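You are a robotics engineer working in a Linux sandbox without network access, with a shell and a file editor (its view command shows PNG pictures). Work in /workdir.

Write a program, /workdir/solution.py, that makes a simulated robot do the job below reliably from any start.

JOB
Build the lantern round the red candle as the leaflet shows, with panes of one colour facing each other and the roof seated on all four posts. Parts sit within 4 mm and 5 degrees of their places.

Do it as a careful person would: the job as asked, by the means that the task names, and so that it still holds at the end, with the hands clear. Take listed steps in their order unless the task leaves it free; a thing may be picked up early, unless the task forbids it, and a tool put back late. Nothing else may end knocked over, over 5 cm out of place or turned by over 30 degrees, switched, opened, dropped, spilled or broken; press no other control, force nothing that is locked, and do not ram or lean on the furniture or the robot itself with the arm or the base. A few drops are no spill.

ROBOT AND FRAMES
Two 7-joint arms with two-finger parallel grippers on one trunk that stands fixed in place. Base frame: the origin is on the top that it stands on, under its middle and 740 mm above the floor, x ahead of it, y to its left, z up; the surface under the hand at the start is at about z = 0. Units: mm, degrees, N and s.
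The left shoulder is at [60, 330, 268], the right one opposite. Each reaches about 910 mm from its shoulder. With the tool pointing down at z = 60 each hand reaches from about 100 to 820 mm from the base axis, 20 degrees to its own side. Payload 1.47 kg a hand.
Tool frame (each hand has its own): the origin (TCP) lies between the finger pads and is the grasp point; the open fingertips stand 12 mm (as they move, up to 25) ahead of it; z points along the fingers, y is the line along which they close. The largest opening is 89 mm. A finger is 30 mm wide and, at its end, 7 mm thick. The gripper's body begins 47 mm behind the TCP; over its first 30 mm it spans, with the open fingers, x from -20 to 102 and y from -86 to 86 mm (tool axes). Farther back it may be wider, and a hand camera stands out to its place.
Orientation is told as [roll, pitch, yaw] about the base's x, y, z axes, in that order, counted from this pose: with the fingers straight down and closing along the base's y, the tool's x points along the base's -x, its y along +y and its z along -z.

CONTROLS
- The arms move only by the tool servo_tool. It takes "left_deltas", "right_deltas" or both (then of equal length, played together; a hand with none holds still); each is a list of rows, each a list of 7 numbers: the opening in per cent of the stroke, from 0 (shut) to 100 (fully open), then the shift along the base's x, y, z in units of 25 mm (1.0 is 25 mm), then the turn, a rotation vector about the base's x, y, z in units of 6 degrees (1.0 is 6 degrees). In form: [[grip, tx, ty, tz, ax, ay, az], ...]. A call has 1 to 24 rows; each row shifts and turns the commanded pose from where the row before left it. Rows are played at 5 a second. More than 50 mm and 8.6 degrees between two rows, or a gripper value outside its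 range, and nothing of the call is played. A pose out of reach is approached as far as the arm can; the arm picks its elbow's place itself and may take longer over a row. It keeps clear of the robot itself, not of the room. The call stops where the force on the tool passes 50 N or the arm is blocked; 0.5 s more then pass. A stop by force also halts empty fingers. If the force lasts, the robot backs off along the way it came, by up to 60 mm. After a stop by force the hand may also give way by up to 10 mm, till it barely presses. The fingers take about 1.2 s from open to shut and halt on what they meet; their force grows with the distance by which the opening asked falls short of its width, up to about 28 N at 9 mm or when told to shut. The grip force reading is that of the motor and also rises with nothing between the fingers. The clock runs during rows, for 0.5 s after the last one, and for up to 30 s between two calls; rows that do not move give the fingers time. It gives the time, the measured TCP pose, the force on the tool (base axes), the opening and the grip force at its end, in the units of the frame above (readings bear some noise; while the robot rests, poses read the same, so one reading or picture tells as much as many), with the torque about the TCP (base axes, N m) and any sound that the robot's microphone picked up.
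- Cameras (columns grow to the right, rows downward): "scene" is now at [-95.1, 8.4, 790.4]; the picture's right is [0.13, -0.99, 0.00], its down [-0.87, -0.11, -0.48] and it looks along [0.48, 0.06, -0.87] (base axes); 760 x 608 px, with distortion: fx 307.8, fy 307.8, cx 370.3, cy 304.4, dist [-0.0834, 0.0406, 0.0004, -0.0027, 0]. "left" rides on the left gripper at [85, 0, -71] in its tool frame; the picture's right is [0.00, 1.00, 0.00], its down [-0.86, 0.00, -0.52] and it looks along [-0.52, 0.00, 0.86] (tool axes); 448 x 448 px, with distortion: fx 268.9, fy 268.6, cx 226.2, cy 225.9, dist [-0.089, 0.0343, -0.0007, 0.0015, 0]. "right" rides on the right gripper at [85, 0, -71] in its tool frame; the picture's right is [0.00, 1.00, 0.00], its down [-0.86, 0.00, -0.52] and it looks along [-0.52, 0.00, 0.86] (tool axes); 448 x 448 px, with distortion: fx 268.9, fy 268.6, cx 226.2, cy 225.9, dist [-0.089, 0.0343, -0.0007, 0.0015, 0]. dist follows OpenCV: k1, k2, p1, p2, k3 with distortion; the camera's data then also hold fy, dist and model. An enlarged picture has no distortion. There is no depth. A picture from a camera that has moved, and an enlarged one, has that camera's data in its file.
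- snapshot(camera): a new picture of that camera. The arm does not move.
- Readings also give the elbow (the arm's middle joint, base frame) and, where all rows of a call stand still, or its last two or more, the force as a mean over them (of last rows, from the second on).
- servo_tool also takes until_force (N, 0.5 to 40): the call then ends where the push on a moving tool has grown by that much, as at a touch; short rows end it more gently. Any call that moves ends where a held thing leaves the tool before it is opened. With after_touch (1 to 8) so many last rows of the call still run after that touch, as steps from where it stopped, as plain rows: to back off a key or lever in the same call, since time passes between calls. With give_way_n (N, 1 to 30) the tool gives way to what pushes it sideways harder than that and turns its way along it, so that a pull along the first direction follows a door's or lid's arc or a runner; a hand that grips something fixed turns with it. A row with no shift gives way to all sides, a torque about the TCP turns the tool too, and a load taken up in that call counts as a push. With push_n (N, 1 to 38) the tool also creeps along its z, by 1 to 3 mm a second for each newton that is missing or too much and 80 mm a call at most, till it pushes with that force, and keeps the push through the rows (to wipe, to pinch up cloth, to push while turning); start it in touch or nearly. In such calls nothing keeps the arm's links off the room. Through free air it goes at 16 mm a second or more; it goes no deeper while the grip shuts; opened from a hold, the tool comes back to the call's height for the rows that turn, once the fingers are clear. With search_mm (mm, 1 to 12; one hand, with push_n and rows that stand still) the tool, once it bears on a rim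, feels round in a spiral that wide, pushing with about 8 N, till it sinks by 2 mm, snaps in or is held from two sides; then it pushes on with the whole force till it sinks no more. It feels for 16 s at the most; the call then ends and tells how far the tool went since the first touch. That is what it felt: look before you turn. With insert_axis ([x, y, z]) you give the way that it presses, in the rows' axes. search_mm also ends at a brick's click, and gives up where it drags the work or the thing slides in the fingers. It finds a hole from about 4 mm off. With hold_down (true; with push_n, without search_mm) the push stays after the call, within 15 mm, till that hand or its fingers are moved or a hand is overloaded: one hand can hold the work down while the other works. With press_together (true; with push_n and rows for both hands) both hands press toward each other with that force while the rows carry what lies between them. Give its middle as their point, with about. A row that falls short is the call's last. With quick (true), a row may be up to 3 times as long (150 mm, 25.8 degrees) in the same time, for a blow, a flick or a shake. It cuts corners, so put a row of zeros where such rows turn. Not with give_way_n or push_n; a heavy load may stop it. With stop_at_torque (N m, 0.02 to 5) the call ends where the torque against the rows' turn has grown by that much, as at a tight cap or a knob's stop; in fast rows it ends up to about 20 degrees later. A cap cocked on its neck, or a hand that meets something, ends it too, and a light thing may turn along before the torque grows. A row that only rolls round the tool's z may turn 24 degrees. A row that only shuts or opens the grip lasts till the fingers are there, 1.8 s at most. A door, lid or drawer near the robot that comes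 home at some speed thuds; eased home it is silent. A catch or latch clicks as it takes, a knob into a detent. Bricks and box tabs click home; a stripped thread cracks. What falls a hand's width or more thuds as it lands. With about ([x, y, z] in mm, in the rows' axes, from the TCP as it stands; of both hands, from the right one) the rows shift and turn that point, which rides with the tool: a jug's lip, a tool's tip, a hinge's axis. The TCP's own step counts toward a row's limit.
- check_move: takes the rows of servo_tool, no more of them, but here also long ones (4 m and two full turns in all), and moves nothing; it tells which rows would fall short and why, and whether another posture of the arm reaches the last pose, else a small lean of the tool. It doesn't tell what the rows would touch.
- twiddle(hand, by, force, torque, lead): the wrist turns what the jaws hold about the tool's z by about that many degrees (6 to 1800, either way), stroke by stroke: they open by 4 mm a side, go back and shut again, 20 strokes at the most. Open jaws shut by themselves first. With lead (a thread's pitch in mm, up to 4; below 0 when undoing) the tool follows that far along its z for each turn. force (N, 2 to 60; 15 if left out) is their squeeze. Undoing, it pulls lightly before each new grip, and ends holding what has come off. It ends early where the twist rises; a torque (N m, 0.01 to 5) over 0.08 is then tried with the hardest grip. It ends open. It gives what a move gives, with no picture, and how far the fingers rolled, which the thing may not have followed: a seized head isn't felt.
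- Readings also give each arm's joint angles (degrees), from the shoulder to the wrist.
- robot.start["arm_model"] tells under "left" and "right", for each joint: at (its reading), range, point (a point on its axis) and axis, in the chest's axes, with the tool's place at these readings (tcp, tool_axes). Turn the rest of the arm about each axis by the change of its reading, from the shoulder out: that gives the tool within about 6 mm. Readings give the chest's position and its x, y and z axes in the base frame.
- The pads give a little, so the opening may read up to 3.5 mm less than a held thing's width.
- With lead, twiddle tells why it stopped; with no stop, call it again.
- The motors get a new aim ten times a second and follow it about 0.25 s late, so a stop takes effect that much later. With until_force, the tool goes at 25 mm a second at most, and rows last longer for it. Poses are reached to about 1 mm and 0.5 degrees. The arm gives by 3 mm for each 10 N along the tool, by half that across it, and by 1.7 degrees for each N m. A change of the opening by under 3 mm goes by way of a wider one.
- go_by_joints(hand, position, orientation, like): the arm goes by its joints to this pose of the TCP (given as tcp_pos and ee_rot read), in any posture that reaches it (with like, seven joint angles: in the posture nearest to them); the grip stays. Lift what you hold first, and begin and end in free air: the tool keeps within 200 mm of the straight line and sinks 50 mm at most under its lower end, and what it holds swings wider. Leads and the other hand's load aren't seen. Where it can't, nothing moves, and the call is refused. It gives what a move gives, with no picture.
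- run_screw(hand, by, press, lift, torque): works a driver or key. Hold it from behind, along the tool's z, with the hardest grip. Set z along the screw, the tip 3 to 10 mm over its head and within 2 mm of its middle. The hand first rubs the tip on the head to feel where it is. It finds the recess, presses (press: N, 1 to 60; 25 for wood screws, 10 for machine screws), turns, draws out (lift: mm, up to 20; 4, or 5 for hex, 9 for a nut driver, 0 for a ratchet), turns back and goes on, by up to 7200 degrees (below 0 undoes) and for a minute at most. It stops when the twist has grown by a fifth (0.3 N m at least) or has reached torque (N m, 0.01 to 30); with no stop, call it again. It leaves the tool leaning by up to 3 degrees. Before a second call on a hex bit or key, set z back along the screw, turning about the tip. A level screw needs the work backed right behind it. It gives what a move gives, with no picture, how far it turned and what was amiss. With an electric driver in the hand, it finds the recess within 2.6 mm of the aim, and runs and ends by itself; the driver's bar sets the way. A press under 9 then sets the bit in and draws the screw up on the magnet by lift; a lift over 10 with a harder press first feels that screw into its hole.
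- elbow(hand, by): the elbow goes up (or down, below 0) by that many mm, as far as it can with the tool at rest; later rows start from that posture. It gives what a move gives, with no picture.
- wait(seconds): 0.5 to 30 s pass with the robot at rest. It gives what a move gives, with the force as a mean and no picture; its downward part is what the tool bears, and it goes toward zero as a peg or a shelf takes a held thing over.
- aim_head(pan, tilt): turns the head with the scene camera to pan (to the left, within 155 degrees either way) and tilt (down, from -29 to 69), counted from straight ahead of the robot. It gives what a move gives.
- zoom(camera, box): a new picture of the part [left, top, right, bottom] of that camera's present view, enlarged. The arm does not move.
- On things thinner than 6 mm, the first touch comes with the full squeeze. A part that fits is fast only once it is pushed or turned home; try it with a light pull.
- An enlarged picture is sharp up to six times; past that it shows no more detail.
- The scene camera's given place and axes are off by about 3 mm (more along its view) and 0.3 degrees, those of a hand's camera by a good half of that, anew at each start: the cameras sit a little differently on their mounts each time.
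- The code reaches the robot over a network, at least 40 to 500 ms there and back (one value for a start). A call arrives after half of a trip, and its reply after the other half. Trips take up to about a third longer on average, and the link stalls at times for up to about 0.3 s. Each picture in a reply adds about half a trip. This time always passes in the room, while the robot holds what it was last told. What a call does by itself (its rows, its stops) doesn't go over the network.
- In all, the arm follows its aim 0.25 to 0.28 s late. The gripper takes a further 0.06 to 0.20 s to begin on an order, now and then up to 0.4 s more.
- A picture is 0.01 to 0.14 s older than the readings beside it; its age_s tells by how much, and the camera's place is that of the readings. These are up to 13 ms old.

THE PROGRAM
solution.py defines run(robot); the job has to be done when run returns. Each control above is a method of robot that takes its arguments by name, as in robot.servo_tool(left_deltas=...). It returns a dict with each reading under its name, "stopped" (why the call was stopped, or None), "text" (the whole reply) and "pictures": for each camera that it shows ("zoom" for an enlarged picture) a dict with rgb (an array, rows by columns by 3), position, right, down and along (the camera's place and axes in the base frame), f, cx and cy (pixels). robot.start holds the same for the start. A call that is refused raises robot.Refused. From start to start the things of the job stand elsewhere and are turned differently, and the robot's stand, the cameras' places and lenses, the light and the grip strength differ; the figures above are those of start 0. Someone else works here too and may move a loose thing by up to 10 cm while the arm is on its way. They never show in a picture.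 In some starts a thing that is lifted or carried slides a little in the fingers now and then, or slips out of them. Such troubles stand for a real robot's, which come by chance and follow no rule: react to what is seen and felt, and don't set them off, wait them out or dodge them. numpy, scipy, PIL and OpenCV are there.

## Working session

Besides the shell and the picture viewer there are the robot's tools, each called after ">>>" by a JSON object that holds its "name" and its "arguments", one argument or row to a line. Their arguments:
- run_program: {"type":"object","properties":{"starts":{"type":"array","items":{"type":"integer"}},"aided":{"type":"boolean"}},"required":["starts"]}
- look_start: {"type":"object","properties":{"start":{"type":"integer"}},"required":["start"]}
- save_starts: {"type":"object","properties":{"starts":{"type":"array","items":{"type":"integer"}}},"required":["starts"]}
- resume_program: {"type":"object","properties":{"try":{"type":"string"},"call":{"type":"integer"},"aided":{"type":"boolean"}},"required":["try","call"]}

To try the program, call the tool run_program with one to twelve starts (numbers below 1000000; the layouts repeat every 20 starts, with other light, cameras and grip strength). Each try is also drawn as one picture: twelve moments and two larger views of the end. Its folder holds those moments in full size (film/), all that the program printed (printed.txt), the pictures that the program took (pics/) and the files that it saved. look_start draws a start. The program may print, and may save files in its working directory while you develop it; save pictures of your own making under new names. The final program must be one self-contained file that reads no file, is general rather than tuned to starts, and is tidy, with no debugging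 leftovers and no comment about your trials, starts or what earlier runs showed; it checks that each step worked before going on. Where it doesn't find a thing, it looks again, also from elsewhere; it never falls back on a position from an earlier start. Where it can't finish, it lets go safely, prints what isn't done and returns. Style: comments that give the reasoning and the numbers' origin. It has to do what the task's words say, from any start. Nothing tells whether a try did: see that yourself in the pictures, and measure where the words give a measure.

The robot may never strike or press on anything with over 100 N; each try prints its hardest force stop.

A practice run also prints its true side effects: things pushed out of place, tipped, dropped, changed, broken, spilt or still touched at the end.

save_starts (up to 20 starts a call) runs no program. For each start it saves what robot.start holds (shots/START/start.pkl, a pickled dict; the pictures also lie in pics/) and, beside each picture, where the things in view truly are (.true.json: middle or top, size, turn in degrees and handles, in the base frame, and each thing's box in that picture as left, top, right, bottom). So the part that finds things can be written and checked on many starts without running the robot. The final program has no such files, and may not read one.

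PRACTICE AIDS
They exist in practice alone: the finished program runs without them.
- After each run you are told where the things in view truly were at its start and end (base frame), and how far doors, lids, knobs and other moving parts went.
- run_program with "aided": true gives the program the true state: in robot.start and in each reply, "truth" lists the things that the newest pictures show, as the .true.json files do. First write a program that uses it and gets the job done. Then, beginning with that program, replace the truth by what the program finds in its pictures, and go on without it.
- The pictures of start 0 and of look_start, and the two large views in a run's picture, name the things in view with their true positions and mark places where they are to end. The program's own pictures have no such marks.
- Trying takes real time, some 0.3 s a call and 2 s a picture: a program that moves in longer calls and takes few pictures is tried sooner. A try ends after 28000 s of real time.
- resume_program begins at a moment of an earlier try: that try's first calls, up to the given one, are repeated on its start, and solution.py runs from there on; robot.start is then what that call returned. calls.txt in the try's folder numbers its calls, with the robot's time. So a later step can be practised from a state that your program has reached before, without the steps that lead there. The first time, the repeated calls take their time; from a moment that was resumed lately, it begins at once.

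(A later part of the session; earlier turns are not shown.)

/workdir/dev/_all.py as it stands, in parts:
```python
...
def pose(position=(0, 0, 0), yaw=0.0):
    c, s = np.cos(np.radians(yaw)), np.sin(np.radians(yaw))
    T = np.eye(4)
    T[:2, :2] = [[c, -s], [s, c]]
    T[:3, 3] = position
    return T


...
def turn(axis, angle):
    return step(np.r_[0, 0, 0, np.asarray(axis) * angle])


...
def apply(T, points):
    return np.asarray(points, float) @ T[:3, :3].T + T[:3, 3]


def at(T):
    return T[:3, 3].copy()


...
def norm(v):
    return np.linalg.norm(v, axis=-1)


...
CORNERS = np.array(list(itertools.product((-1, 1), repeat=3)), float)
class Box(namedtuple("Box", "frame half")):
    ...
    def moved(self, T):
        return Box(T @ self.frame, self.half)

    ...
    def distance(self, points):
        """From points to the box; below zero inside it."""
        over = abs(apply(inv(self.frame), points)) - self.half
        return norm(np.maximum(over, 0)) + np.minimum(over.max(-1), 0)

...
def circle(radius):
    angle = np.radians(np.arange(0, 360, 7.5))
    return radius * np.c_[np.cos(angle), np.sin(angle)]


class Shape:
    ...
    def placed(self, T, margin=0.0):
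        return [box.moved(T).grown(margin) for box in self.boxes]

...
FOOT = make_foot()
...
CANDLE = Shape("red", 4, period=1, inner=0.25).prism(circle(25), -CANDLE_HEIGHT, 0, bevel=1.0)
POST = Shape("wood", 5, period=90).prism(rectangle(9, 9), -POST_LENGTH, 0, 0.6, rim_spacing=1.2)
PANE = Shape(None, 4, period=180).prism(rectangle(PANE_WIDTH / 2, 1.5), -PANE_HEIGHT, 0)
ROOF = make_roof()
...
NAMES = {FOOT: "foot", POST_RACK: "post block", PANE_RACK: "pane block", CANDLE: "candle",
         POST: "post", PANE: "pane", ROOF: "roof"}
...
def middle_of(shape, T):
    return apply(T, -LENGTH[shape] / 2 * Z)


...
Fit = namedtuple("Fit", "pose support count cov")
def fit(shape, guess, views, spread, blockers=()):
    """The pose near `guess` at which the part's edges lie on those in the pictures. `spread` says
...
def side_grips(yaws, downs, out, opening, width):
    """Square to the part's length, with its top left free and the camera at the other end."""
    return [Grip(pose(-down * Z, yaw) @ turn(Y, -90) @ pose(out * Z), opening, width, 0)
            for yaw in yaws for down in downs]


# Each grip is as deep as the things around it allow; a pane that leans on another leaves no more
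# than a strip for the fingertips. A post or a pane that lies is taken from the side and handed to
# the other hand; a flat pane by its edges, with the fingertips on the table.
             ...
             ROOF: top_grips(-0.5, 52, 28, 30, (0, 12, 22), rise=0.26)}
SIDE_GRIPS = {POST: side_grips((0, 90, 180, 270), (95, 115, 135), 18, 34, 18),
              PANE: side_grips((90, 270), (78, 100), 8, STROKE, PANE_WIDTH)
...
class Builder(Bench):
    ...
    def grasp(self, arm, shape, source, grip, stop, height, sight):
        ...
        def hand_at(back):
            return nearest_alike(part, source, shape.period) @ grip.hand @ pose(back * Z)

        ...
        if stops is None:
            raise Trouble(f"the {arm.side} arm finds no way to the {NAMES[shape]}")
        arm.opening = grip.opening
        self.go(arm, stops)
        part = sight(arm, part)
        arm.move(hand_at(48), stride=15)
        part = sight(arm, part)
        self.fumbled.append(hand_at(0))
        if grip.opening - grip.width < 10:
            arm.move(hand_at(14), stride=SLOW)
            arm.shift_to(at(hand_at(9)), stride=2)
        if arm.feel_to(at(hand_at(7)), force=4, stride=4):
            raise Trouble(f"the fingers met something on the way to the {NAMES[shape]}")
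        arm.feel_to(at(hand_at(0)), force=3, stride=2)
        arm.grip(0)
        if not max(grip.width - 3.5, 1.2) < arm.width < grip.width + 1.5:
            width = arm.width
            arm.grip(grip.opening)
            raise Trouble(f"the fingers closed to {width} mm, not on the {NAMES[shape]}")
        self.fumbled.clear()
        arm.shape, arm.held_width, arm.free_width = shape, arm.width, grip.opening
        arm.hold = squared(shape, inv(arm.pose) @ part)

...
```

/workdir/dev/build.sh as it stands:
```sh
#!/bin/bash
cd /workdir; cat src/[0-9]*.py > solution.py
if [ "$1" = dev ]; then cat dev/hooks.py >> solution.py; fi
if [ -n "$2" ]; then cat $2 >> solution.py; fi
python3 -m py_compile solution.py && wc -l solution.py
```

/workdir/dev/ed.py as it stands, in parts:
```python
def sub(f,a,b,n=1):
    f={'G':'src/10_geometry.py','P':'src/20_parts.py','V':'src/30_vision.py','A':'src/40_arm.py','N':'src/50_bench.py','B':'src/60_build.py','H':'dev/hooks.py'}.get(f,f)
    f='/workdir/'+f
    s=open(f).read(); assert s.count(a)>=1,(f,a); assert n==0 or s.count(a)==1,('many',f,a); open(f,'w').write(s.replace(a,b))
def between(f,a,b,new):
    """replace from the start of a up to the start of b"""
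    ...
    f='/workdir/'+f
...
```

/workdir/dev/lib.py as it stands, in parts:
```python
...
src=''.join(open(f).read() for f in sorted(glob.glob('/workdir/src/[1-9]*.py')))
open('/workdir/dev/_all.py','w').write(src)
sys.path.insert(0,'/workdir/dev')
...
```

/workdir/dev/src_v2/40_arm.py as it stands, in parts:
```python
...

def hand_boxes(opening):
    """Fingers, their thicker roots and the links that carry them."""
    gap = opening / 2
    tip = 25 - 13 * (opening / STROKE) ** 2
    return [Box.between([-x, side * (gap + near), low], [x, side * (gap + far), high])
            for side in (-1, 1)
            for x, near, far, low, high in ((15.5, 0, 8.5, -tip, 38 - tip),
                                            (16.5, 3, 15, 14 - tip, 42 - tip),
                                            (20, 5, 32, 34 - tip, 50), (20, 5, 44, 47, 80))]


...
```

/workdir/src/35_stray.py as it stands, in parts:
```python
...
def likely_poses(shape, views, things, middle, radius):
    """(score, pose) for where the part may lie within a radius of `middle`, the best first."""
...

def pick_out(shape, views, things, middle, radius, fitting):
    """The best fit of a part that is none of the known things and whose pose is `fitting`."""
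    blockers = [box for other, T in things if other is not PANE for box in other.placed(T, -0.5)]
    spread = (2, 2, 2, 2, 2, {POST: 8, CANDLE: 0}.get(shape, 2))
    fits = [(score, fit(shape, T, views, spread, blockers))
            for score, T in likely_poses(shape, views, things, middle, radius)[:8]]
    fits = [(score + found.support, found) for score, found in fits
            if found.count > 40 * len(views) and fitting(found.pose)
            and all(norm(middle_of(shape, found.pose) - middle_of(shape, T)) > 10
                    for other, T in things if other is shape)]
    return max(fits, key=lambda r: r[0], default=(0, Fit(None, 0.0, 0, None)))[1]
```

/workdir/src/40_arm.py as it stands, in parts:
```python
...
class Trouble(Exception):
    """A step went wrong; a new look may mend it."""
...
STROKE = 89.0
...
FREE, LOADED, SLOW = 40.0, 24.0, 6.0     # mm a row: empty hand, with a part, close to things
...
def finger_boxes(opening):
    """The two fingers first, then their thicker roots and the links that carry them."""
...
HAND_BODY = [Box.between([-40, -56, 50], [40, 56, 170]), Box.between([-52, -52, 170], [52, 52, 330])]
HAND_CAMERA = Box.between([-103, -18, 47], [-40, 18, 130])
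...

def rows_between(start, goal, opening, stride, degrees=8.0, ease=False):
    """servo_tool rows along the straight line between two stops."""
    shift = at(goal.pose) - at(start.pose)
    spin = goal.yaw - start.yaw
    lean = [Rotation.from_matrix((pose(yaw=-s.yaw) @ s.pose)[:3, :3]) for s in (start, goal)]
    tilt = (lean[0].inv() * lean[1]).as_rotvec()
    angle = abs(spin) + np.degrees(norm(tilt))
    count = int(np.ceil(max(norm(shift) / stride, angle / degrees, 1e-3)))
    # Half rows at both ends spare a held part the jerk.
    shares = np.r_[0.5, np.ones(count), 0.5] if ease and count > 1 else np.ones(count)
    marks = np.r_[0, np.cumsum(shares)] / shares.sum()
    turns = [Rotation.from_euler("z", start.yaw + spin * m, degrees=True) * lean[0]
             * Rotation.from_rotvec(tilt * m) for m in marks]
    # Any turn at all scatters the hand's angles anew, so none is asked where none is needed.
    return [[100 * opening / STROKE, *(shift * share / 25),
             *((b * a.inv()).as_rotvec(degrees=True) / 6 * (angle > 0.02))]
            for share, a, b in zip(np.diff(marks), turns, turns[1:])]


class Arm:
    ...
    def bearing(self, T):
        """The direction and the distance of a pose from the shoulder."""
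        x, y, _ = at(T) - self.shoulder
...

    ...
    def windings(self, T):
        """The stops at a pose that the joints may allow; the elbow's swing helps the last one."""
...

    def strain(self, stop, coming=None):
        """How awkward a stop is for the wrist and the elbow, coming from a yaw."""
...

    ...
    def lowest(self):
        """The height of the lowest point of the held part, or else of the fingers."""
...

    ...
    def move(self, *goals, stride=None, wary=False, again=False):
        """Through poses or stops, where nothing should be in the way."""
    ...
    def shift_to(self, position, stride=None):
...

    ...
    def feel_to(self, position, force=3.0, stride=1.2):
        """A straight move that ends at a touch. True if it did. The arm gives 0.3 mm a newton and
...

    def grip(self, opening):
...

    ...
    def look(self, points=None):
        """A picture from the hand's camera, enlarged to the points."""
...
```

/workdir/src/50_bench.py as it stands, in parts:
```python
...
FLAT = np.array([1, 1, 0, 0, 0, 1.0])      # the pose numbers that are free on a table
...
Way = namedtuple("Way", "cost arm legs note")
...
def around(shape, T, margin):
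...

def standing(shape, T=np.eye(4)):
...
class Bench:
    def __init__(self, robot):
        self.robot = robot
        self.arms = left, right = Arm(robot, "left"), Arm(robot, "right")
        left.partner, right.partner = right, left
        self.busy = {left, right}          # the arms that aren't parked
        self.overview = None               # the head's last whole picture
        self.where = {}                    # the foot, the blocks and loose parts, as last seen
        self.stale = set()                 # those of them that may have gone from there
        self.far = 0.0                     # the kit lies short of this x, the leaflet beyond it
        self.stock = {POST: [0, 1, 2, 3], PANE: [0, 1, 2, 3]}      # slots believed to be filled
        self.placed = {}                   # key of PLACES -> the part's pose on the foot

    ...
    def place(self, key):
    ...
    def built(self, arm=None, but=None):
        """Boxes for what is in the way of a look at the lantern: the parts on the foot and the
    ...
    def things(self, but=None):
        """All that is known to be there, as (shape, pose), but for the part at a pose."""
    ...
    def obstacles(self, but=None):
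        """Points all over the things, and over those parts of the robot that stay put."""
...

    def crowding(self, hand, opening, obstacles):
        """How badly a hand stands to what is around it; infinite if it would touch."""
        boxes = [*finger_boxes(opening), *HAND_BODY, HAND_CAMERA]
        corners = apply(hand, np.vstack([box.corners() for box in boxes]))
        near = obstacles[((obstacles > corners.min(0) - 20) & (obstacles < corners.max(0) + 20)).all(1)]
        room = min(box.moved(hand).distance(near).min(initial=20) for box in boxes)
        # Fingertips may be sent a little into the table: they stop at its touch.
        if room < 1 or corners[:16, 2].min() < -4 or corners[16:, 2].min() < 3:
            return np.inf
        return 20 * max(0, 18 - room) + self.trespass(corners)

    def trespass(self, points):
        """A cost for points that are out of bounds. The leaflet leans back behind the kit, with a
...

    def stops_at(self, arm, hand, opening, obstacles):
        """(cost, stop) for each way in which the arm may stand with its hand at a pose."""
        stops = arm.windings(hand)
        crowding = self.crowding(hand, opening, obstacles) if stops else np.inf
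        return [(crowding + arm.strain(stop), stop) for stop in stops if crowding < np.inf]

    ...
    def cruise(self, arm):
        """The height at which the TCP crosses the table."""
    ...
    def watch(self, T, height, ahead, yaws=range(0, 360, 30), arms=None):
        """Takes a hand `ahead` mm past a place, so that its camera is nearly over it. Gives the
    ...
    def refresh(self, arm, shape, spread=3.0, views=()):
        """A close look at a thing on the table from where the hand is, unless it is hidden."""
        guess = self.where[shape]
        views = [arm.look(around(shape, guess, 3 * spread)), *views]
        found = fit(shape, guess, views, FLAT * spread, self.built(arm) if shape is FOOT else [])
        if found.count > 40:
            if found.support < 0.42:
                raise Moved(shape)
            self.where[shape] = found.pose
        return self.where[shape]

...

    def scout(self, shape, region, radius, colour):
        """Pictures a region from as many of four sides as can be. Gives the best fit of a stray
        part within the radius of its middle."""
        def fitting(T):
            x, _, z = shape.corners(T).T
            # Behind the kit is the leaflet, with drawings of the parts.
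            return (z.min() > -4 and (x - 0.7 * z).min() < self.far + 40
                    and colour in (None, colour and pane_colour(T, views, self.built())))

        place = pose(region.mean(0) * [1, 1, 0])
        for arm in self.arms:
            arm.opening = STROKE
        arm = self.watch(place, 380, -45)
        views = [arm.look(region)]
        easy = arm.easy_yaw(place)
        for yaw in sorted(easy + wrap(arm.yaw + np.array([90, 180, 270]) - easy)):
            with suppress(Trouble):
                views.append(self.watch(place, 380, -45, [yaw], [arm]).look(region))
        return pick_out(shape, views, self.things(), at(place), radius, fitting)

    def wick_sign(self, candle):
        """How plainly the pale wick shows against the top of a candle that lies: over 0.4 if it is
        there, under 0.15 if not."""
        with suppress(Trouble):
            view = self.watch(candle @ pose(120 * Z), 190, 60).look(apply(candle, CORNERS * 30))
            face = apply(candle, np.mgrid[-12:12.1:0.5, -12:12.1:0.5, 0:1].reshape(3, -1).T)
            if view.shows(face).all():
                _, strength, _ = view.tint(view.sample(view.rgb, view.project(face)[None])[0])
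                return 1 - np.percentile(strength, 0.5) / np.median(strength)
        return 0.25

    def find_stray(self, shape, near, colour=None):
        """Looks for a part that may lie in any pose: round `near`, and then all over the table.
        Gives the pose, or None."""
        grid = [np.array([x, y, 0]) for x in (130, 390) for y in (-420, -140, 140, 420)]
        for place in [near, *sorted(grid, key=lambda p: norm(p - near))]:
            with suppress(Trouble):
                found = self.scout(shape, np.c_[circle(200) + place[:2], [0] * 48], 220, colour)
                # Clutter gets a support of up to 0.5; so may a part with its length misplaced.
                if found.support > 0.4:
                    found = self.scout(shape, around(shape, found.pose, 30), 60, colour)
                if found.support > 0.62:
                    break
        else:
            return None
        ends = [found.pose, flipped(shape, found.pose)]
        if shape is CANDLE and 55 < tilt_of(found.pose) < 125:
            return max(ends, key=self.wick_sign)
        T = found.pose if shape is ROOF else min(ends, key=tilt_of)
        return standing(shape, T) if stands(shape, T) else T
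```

```bash
cd /workdir && cat > /tmp/e8.py <<'E'
import sys; sys.path.insert(0,'/workdir/dev')
from ed import *
between('N','    def crowding(self, hand, opening, obstacles):','    def stops_at(','''    def beyond_walls(self, points):
        """How far points may reach into a wall. One stands 200 mm or more behind the kit, another
        600 mm or more to the robot's right."""
        return max(0, points[:, 0].max() - self.far - 185, -580 - points[:, 1].min())

    def crowding(self, hand, opening, obstacles):
        """How badly a hand stands to what is around it; infinite if it would touch."""
        corners = hull(hand, opening)
        near = obstacles[((obstacles > corners.min(0) - 20) & (obstacles < corners.max(0) + 20)).all(1)]
        room = min(box.moved(hand).distance(near).min(initial=20) for box in hand_boxes(opening))
        x, _, z = corners.T
        # Fingertips may be sent a little into the table: they stop at its touch.
        if room < 1 or z[:16].min() < -4 or z[16:].min() < 3:
            return np.inf
        # The leaflet leans back from just behind the kit.
        leaflet = max(0, (x - 0.7 * z).max() - self.far - 10)
        return 20 * max(0, 18 - room) + 3 * leaflet + 10 * self.beyond_walls(corners)

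''')
sub('N','''            cost = abs(arm.bearing(T)[1] - 380) / 4 + 25 * (arm not in self.busy) \\
                + 100 * (not arm.calibrated) + 500 * hidden + self.trespass(hull(hand, STROKE))
            ways += [Way(cost + arm.strain(stop, arm.yaw), arm, [(stop, self.cruise(arm))], None)
                     for stop in arm.windings(hand)]
''','''            cost = abs(arm.bearing(T)[1] - 380) / 4 + 25 * (arm not in self.busy) \\
                + 100 * (not arm.calibrated) + 500 * hidden
            ways += [Way(cost + arm.strain(stop, arm.yaw), arm, [(stop, self.cruise(arm))], None)
                     for stop in arm.windings(hand) if not self.beyond_walls(hull(hand, STROKE))]
''')
sub('N',"self.far = 0.0                     # the kit","self.far = 280.0                   # the kit")
sub('A','''def rows_between(''','''def hand_boxes(opening):
    return [*finger_boxes(opening), *HAND_BODY, HAND_CAMERA]


def hull(hand, opening):
    return apply(hand, np.vstack([box.corners() for box in hand_boxes(opening)]))


def rows_between(''')
# scouting
between('N','    def scout(self, shape, region, radius, colour):','        def fitting(T):','''    def scout(self, shape, near, radius, colour, guesses=()):
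        """Pictures the table round a place from as many of four sides as can be. Gives the best
        fit of a stray part there."""
''')
sub('N','''        place = pose(region.mean(0) * [1, 1, 0])
''','''        place = pose([min(near[0], self.far + 10), max(near[1], -450), 0])
        region = np.c_[circle(radius) + near[:2], [0] * 48]
''')
sub('N',"return pick_out(shape, views, self.things(), at(place), radius, fitting)","return pick_out(shape, views, self.things(), near, radius / (3 if guesses else 1), fitting, guesses)")
sub('N','''                found = self.scout(shape, np.c_[circle(200) + place[:2], [0] * 48], 220, colour)
''','''                found = self.scout(shape, place, 210, colour)
''')
sub('N','''                    found = self.scout(shape, around(shape, found.pose, 30), 60, colour)
''','''                    found = self.scout(shape, middle_of(shape, found.pose), 160, colour, [found.pose])
''')
F='src/35_stray.py'
between(F,'def pick_out(',None,'''def pick_out(shape, views, things, middle, radius, fitting, guesses=()):
    """The best fit of a part that is none of the known things and whose pose is `fitting`."""
    blockers = [box for other, T in things if other is not PANE for box in other.placed(T, -0.5)]
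    spread = (2, 2, 2, 2, 2, {POST: 8, CANDLE: 0}.get(shape, 2))
    tries = likely_poses(shape, views, things, middle, radius)[:8]
    tries += [(tries[0][0], T) for T in guesses]
    if shape is ROOF:                      # its plate looks the same from below
        tries += [(score, T @ pose(-117 * Z) @ turn(X, 180)) for score, T in tries[:3]]
    fits = [(score, fit(shape, T, views, spread, blockers)) for score, T in tries]
    fits = [(score + found.support, found) for score, found in fits
            if found.count > 40 * len(views) and fitting(found.pose)
            and all(norm(middle_of(shape, found.pose) - middle_of(shape, T)) > 10
                    for other, T in things if other is shape)]
    return max(fits, key=lambda r: r[0], default=(0, Fit(None, 0.0, 0, None)))[1]

''')
sub('N','''            view = self.watch(candle @ pose(120 * Z), 190, 60).look(apply(candle, CORNERS * 30))
''','''            facing = np.degrees(np.arctan2(-candle[1, 2], -candle[0, 2]))
            arm = self.watch(candle @ pose(100 * Z), 215, 70, facing + np.arange(-90, 91, 30))
            view = arm.look(apply(candle, CORNERS * 30))
''')
sub('N','''        found = fit(shape, guess, views, FLAT * spread, self.built(arm) if shape is FOOT else [])
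''','''        # To a camera that isn't calibrated, the table is a little higher or lower, and aslant.
        spread = FLAT * spread + (1 - FLAT) * [0, 0, 2, 0.2, 0.2, 0] * (not arm.calibrated)
        found = fit(shape, guess, views, spread, self.built(arm) if shape is FOOT else [])
''')
sub('N',"            self.where[shape] = found.pose\n","            self.where[shape] = standing(shape, found.pose)\n")
# grips
sub('B','''SIDE_GRIPS = {POST:''','''SIDE_GRIPS = {CANDLE: side_grips(range(0, 360, 15), (52,), 4, 74, 50),
              POST:''')
sub('B',"# than a strip for the fingertips. A post or a pane that lies is taken","# than a strip for the fingertips. A part that lies is taken")
between('B','''        if grip.opening - grip.width < 10:
            arm.move(hand_at(14)''','''        arm.grip(0)
        if not max(''','''        # A flat pane leaves the open fingers 2 mm a side; one that lands on it stops 3 mm high.
        for aside in (0, 1.8, -1.8, 0) if grip.opening - grip.width < 10 else ():
            beside = pose(aside * Y)
            arm.move(hand_at(14) @ beside, stride=SLOW)
            arm.shift_to(at(hand_at(9) @ beside), stride=2)
            if not arm.feel_to(at(hand_at(0) @ beside), force=3, stride=1.5) or arm.lowest() < 1.3:
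                break
        if grip.opening - grip.width >= 10:
            if arm.feel_to(at(hand_at(7)), force=4, stride=4):
                raise Trouble(f"the fingers met something on the way to the {NAMES[shape]}")
            arm.feel_to(at(hand_at(0)), force=3, stride=2)
''')
E
python3 /tmp/e8.py; sed -i 's/ROOF)$/ROOF)/' dev/drop2.py; dev/build.sh dev dev/drop2.py
```

```text
2254 solution.py
```

```bash
cd /workdir && ls src dev && wc -l src/*.py solution.py
```

```text
dev:
_all.py
a.png
b.png
bp.py
build.sh
col.py
drop2.py
drops.py
ed.py
exp.py
fit0.py
hooks.py
kin.py
lib.py
mont.py
sheet.py
sheet0.png
sheet1.png
src_v1
src_v2
t1.py
t2.py
t3.py
t4.py
t5.py
t6.py
t_elb.py
t_elb2.py
t_find.py
t_find2.py
t_mast.py
t_show.py
t_spot.py

src:
10_geometry.py
20_parts.py
30_vision.py
35_stray.py
40_arm.py
50_bench.py
60_build.py
   145 src/10_geometry.py
   135 src/20_parts.py
   331 src/30_vision.py
   163 src/35_stray.py
   303 src/40_arm.py
   396 src/50_bench.py
   624 src/60_build.py
  2254 solution.py
  4351 total
```

```bash
cd /workdir && cat src/10_geometry.py src/20_parts.py
```

```text
import itertools
from collections import namedtuple
from contextlib import suppress

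import cv2
import numpy as np
from scipy import ndimage
from scipy.optimize import least_squares
from scipy.spatial import KDTree
from scipy.spatial.transform import Rotation

# ----------------------------------------------------------------------------------------------
# Poses are 4 x 4 matrices; lengths are in mm, angles in degrees.
# ----------------------------------------------------------------------------------------------

X, Y, Z = np.eye(3)


def pose(position=(0, 0, 0), yaw=0.0):
    c, s = np.cos(np.radians(yaw)), np.sin(np.radians(yaw))
    T = np.eye(4)
    T[:2, :2] = [[c, -s], [s, c]]
    T[:3, 3] = position
    return T


def step(d):
    """The pose for six numbers: a shift and a rotation vector."""
    T = pose(d[:3])
    T[:3, :3] = Rotation.from_rotvec(np.asarray(d[3:], float), degrees=True).as_matrix()
    return T


def unstep(T):
    return np.r_[T[:3, 3], Rotation.from_matrix(T[:3, :3]).as_rotvec(degrees=True)]


def turn(axis, angle):
    return step(np.r_[0, 0, 0, np.asarray(axis) * angle])


def swing(a, b):
    """The least turn that takes the direction a to b."""
    axis = np.cross(a, b)
    return turn(unit(axis), np.degrees(np.arctan2(norm(axis), a @ b)))


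def inv(T):
    return np.linalg.inv(T)


def apply(T, points):
    return np.asarray(points, float) @ T[:3, :3].T + T[:3, 3]


def at(T):
    return T[:3, 3].copy()


def shifted(T, shift):
    return pose(shift) @ T


def at_height(T, z):
    return shifted(T, Z * (z - T[2, 3]))


def norm(v):
    return np.linalg.norm(v, axis=-1)


def unit(v):
    return v / (norm(v)[..., None] + 1e-12)


def wrap(angle, period=360.0):
    return (angle + period / 2) % period - period / 2


def yaw_of(T):
    """The turn about the vertical that is left when the tilt is taken out."""
    return np.degrees(np.arctan2(T[1, 0] - T[0, 1], T[0, 0] + T[1, 1]))


def tilt_of(T):
    return np.degrees(np.arccos(np.clip(T[2, 2], -1, 1)))


def upright(T):
    return pose(at(T), yaw_of(T))


def nearest_alike(T, like, period):
    """Of the poses of a symmetric part, the one that is turned most nearly as `like`."""
    return T @ pose(yaw=period * round(yaw_of(inv(T) @ like) / period))


def apart(A, B):
    """The distance between two poses, seen from above."""
    return norm(at(A)[:2] - at(B)[:2])


CORNERS = np.array(list(itertools.product((-1, 1), repeat=3)), float)


class Box(namedtuple("Box", "frame half")):
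    @staticmethod
    def between(low, high):
        low, high = np.array(low, float), np.array(high, float)
        return Box(pose((low + high) / 2), abs(high - low) / 2)

    @staticmethod
    def along(a, b, radius):
        return Box(shifted(swing(Z, b - a), (a + b) / 2), np.array([radius, radius, norm(b - a) / 2]))

    def moved(self, T):
        return Box(T @ self.frame, self.half)

    def grown(self, margin):
        return Box(self.frame, self.half + margin)

    def corners(self):
        return apply(self.frame, CORNERS * self.half)

    def dots(self):
        """Points all over the box, 12 mm apart at most."""
        axes = [np.linspace(-h, h, int(h / 6) + 2) for h in self.half]
        grid = np.stack(np.meshgrid(*axes), -1).reshape(-1, 3)
        return apply(self.frame, grid[np.isclose(abs(grid), self.half).any(1)])

    def distance(self, points):
        """From points to the box; below zero inside it."""
        over = abs(apply(inv(self.frame), points)) - self.half
        return norm(np.maximum(over, 0)) + np.minimum(over.max(-1), 0)

    def hides(self, eye, points):
        """Which points the box hides from the eye."""
        local = inv(self.frame)
        origin = apply(local, eye)
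        ray = apply(local, points) - origin + 1e-9
        a, b = (-self.half - origin) / ray, (self.half - origin) / ray
        enter, leave = np.minimum(a, b).max(1), np.maximum(a, b).min(1)
        return (enter < leave) & (enter < 1) & (leave > 0)


# ----------------------------------------------------------------------------------------------
# The kit. All sizes were measured on the parts in enlarged pictures.
# ----------------------------------------------------------------------------------------------

FOOT_TOP = 24.0
SOCKET = 48.0            # from the foot's middle to a socket's, along either side
SOCKET_DEPTH = 16.0
RECESS_DEPTH = 8.0
CANDLE_HEIGHT = 70.0
POST_LENGTH = 150.0
POST_TOP = FOOT_TOP - SOCKET_DEPTH + POST_LENGTH
GROOVE_FLOOR = 5.0       # from a post's axis; grooves are 4 mm wide and 4 mm deep
PANE_WIDTH, PANE_HEIGHT = 85.0, 120.0
ROOF_HEIGHT = 65.0
ROOF_SOCKET_DEPTH = 10.0
RACK_TOP, RACK_FLOOR = 30.0, 8.0
POST_HOLES = (-82.5, -27.5, 27.5, 82.5)
PANE_SLOTS = (-66.0, -22.0, 22.0, 66.0)


def rectangle(a, b, middle=(0, 0)):
    return np.array([(a, -b), (a, b), (-a, b), (-a, -b)], float) + middle


def circle(radius):
    angle = np.radians(np.arange(0, 360, 7.5))
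    return radius * np.c_[np.cos(angle), np.sin(angle)]


class Shape:
    """A part as a camera sees it: points on its edges, and the solids that fill its outline."""

    def __init__(self, paint, spacing, period=360, inner=0.4):
        self.paint, self.spacing, self.period = paint, spacing, period
        self.inner = inner                 # how surely edges within the outline show
        self.samples = np.zeros((0, 14))   # point, tangent, both faces' normals, bevel, smooth
        self.solids = []                   # corner points of convex pieces
        self.boxes = []                    # the same pieces, roughly, for hiding and clearance
        self.load = []                     # room where other parts may stand on it

    def edge(self, p, q, a, b, bevel=0.0, smooth=False, spacing=None):
        """An edge from p to q between faces with normals a and b. A smooth one belongs to a
        curved face and shows only where it is the outline."""
        p, q = np.array(p, float), np.array(q, float)
        count = max(1, round(norm(q - p) / (spacing or self.spacing)))
        rows = [np.r_[p + (q - p) * (i + 0.5) / count, unit(q - p), a, b, bevel, smooth]
                for i in range(count)]
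        self.samples = np.vstack([self.samples, rows])
        return self

    def prism(self, outline, low, high, bevel=0.0, rim_spacing=None):
        for before, p, q in zip(np.roll(outline, 1, 0), outline, np.roll(outline, -1, 0)):
            side, last = (unit(np.cross([*d, 0], Z)) for d in (q - p, p - before))
            self.edge([*p, high], [*q, high], side, Z, bevel, spacing=rim_spacing)
            self.edge([*p, low], [*q, low], side, -Z, bevel, spacing=rim_spacing)
            smooth = side @ last > 0.9
            self.edge([*p, low], [*p, high], side, last, 0 if smooth else bevel, smooth)
        self.solids.append(np.array([[*p, z] for p in outline for z in (low, high)]))
        self.boxes.append(Box.between([*outline.min(0), low], [*outline.max(0), high]))
        return self

    def pocket(self, outline, z):
        """The rim of a hole in a top face."""
        for p, q in zip(outline, np.roll(outline, -1, 0)):
            self.edge([*p, z], [*q, z], unit(np.cross(Z, [*(q - p), 0])), Z, spacing=3.5)
        return self

    def placed(self, T, margin=0.0):
        return [box.moved(T).grown(margin) for box in self.boxes]

    def corners(self, T):
        return apply(T, np.vstack(self.solids))


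def make_foot():
    shape = Shape("dark", 4, period=90, inner=1).prism(rectangle(66, 66), 0, FOOT_TOP)
    for middle in rectangle(SOCKET, SOCKET):
        shape.pocket(rectangle(9.5, 9.5, middle), FOOT_TOP)
    return shape.pocket(circle(26), FOOT_TOP)


def make_roof():
    """A plate, a hipped top on it, and a chamfered knob."""
    shape = Shape("copper", 4, period=90).prism(rectangle(66, 66), -ROOF_HEIGHT, -52)
    shape.prism(circle(14), -24, -3)
    shape.solids.append(np.r_[np.c_[rectangle(62, 62), [-52] * 4],
                              np.c_[rectangle(17, 17), [-24] * 4]])
    shape.boxes.append(Box.between([-40, -40, -52], [40, 40, -38]))
    return shape


def make_rack(a, b, holes, height):
    shape = Shape("wood", 5, period=180).prism(rectangle(a, b), 0, RACK_TOP)
    shape.load = [Box.between([x - holes[1], -holes[2], RACK_TOP], [x + holes[1], holes[2], height])
                  for x in holes[0]]
    return shape


def make_groove():
    """The edges that a groove in its +x face adds to a post."""
    shape = Shape(None, 0.6)
    shape.edge([GROOVE_FLOOR, -1.4, 0], [GROOVE_FLOOR, 1.4, 0], X, Z)
    for side in (-1, 1):
        shape.edge([5.6, 2 * side, 0], [8.0, 2 * side, 0], -side * Y, Z)
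    return shape


# The foot and the racks have their origin under their middle. Parts that get carried have it in
# the middle of their top, where the fingers hold them. A post's grooves face its +x and +y; a
# pane's width runs along its x.
FOOT = make_foot()
POST_RACK = make_rack(110, 35, (POST_HOLES, 11, 11), RACK_FLOOR + POST_LENGTH)
PANE_RACK = make_rack(90, 55, (PANE_SLOTS, 5, 44), RACK_FLOOR + PANE_HEIGHT)
CANDLE = Shape("red", 4, period=1, inner=0.25).prism(circle(25), -CANDLE_HEIGHT, 0, bevel=1.0)
POST = Shape("wood", 5, period=90).prism(rectangle(9, 9), -POST_LENGTH, 0, 0.6, rim_spacing=1.2)
PANE = Shape(None, 4, period=180).prism(rectangle(PANE_WIDTH / 2, 1.5), -PANE_HEIGHT, 0)
ROOF = make_roof()
GROOVE = make_groove()

NAMES = {FOOT: "foot", POST_RACK: "post block", PANE_RACK: "pane block", CANDLE: "candle",
         POST: "post", PANE: "pane", ROOF: "roof"}
LENGTH = {CANDLE: CANDLE_HEIGHT, POST: POST_LENGTH, PANE: PANE_HEIGHT, ROOF: ROOF_HEIGHT}
RACKS = {POST: POST_RACK, PANE: PANE_RACK}


def middle_of(shape, T):
    return apply(T, -LENGTH[shape] / 2 * Z)


def flipped(shape, T):
    """The pose with the part's other end as its top."""
    return T @ pose(-LENGTH[shape] * Z) @ turn(X, 180)
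```

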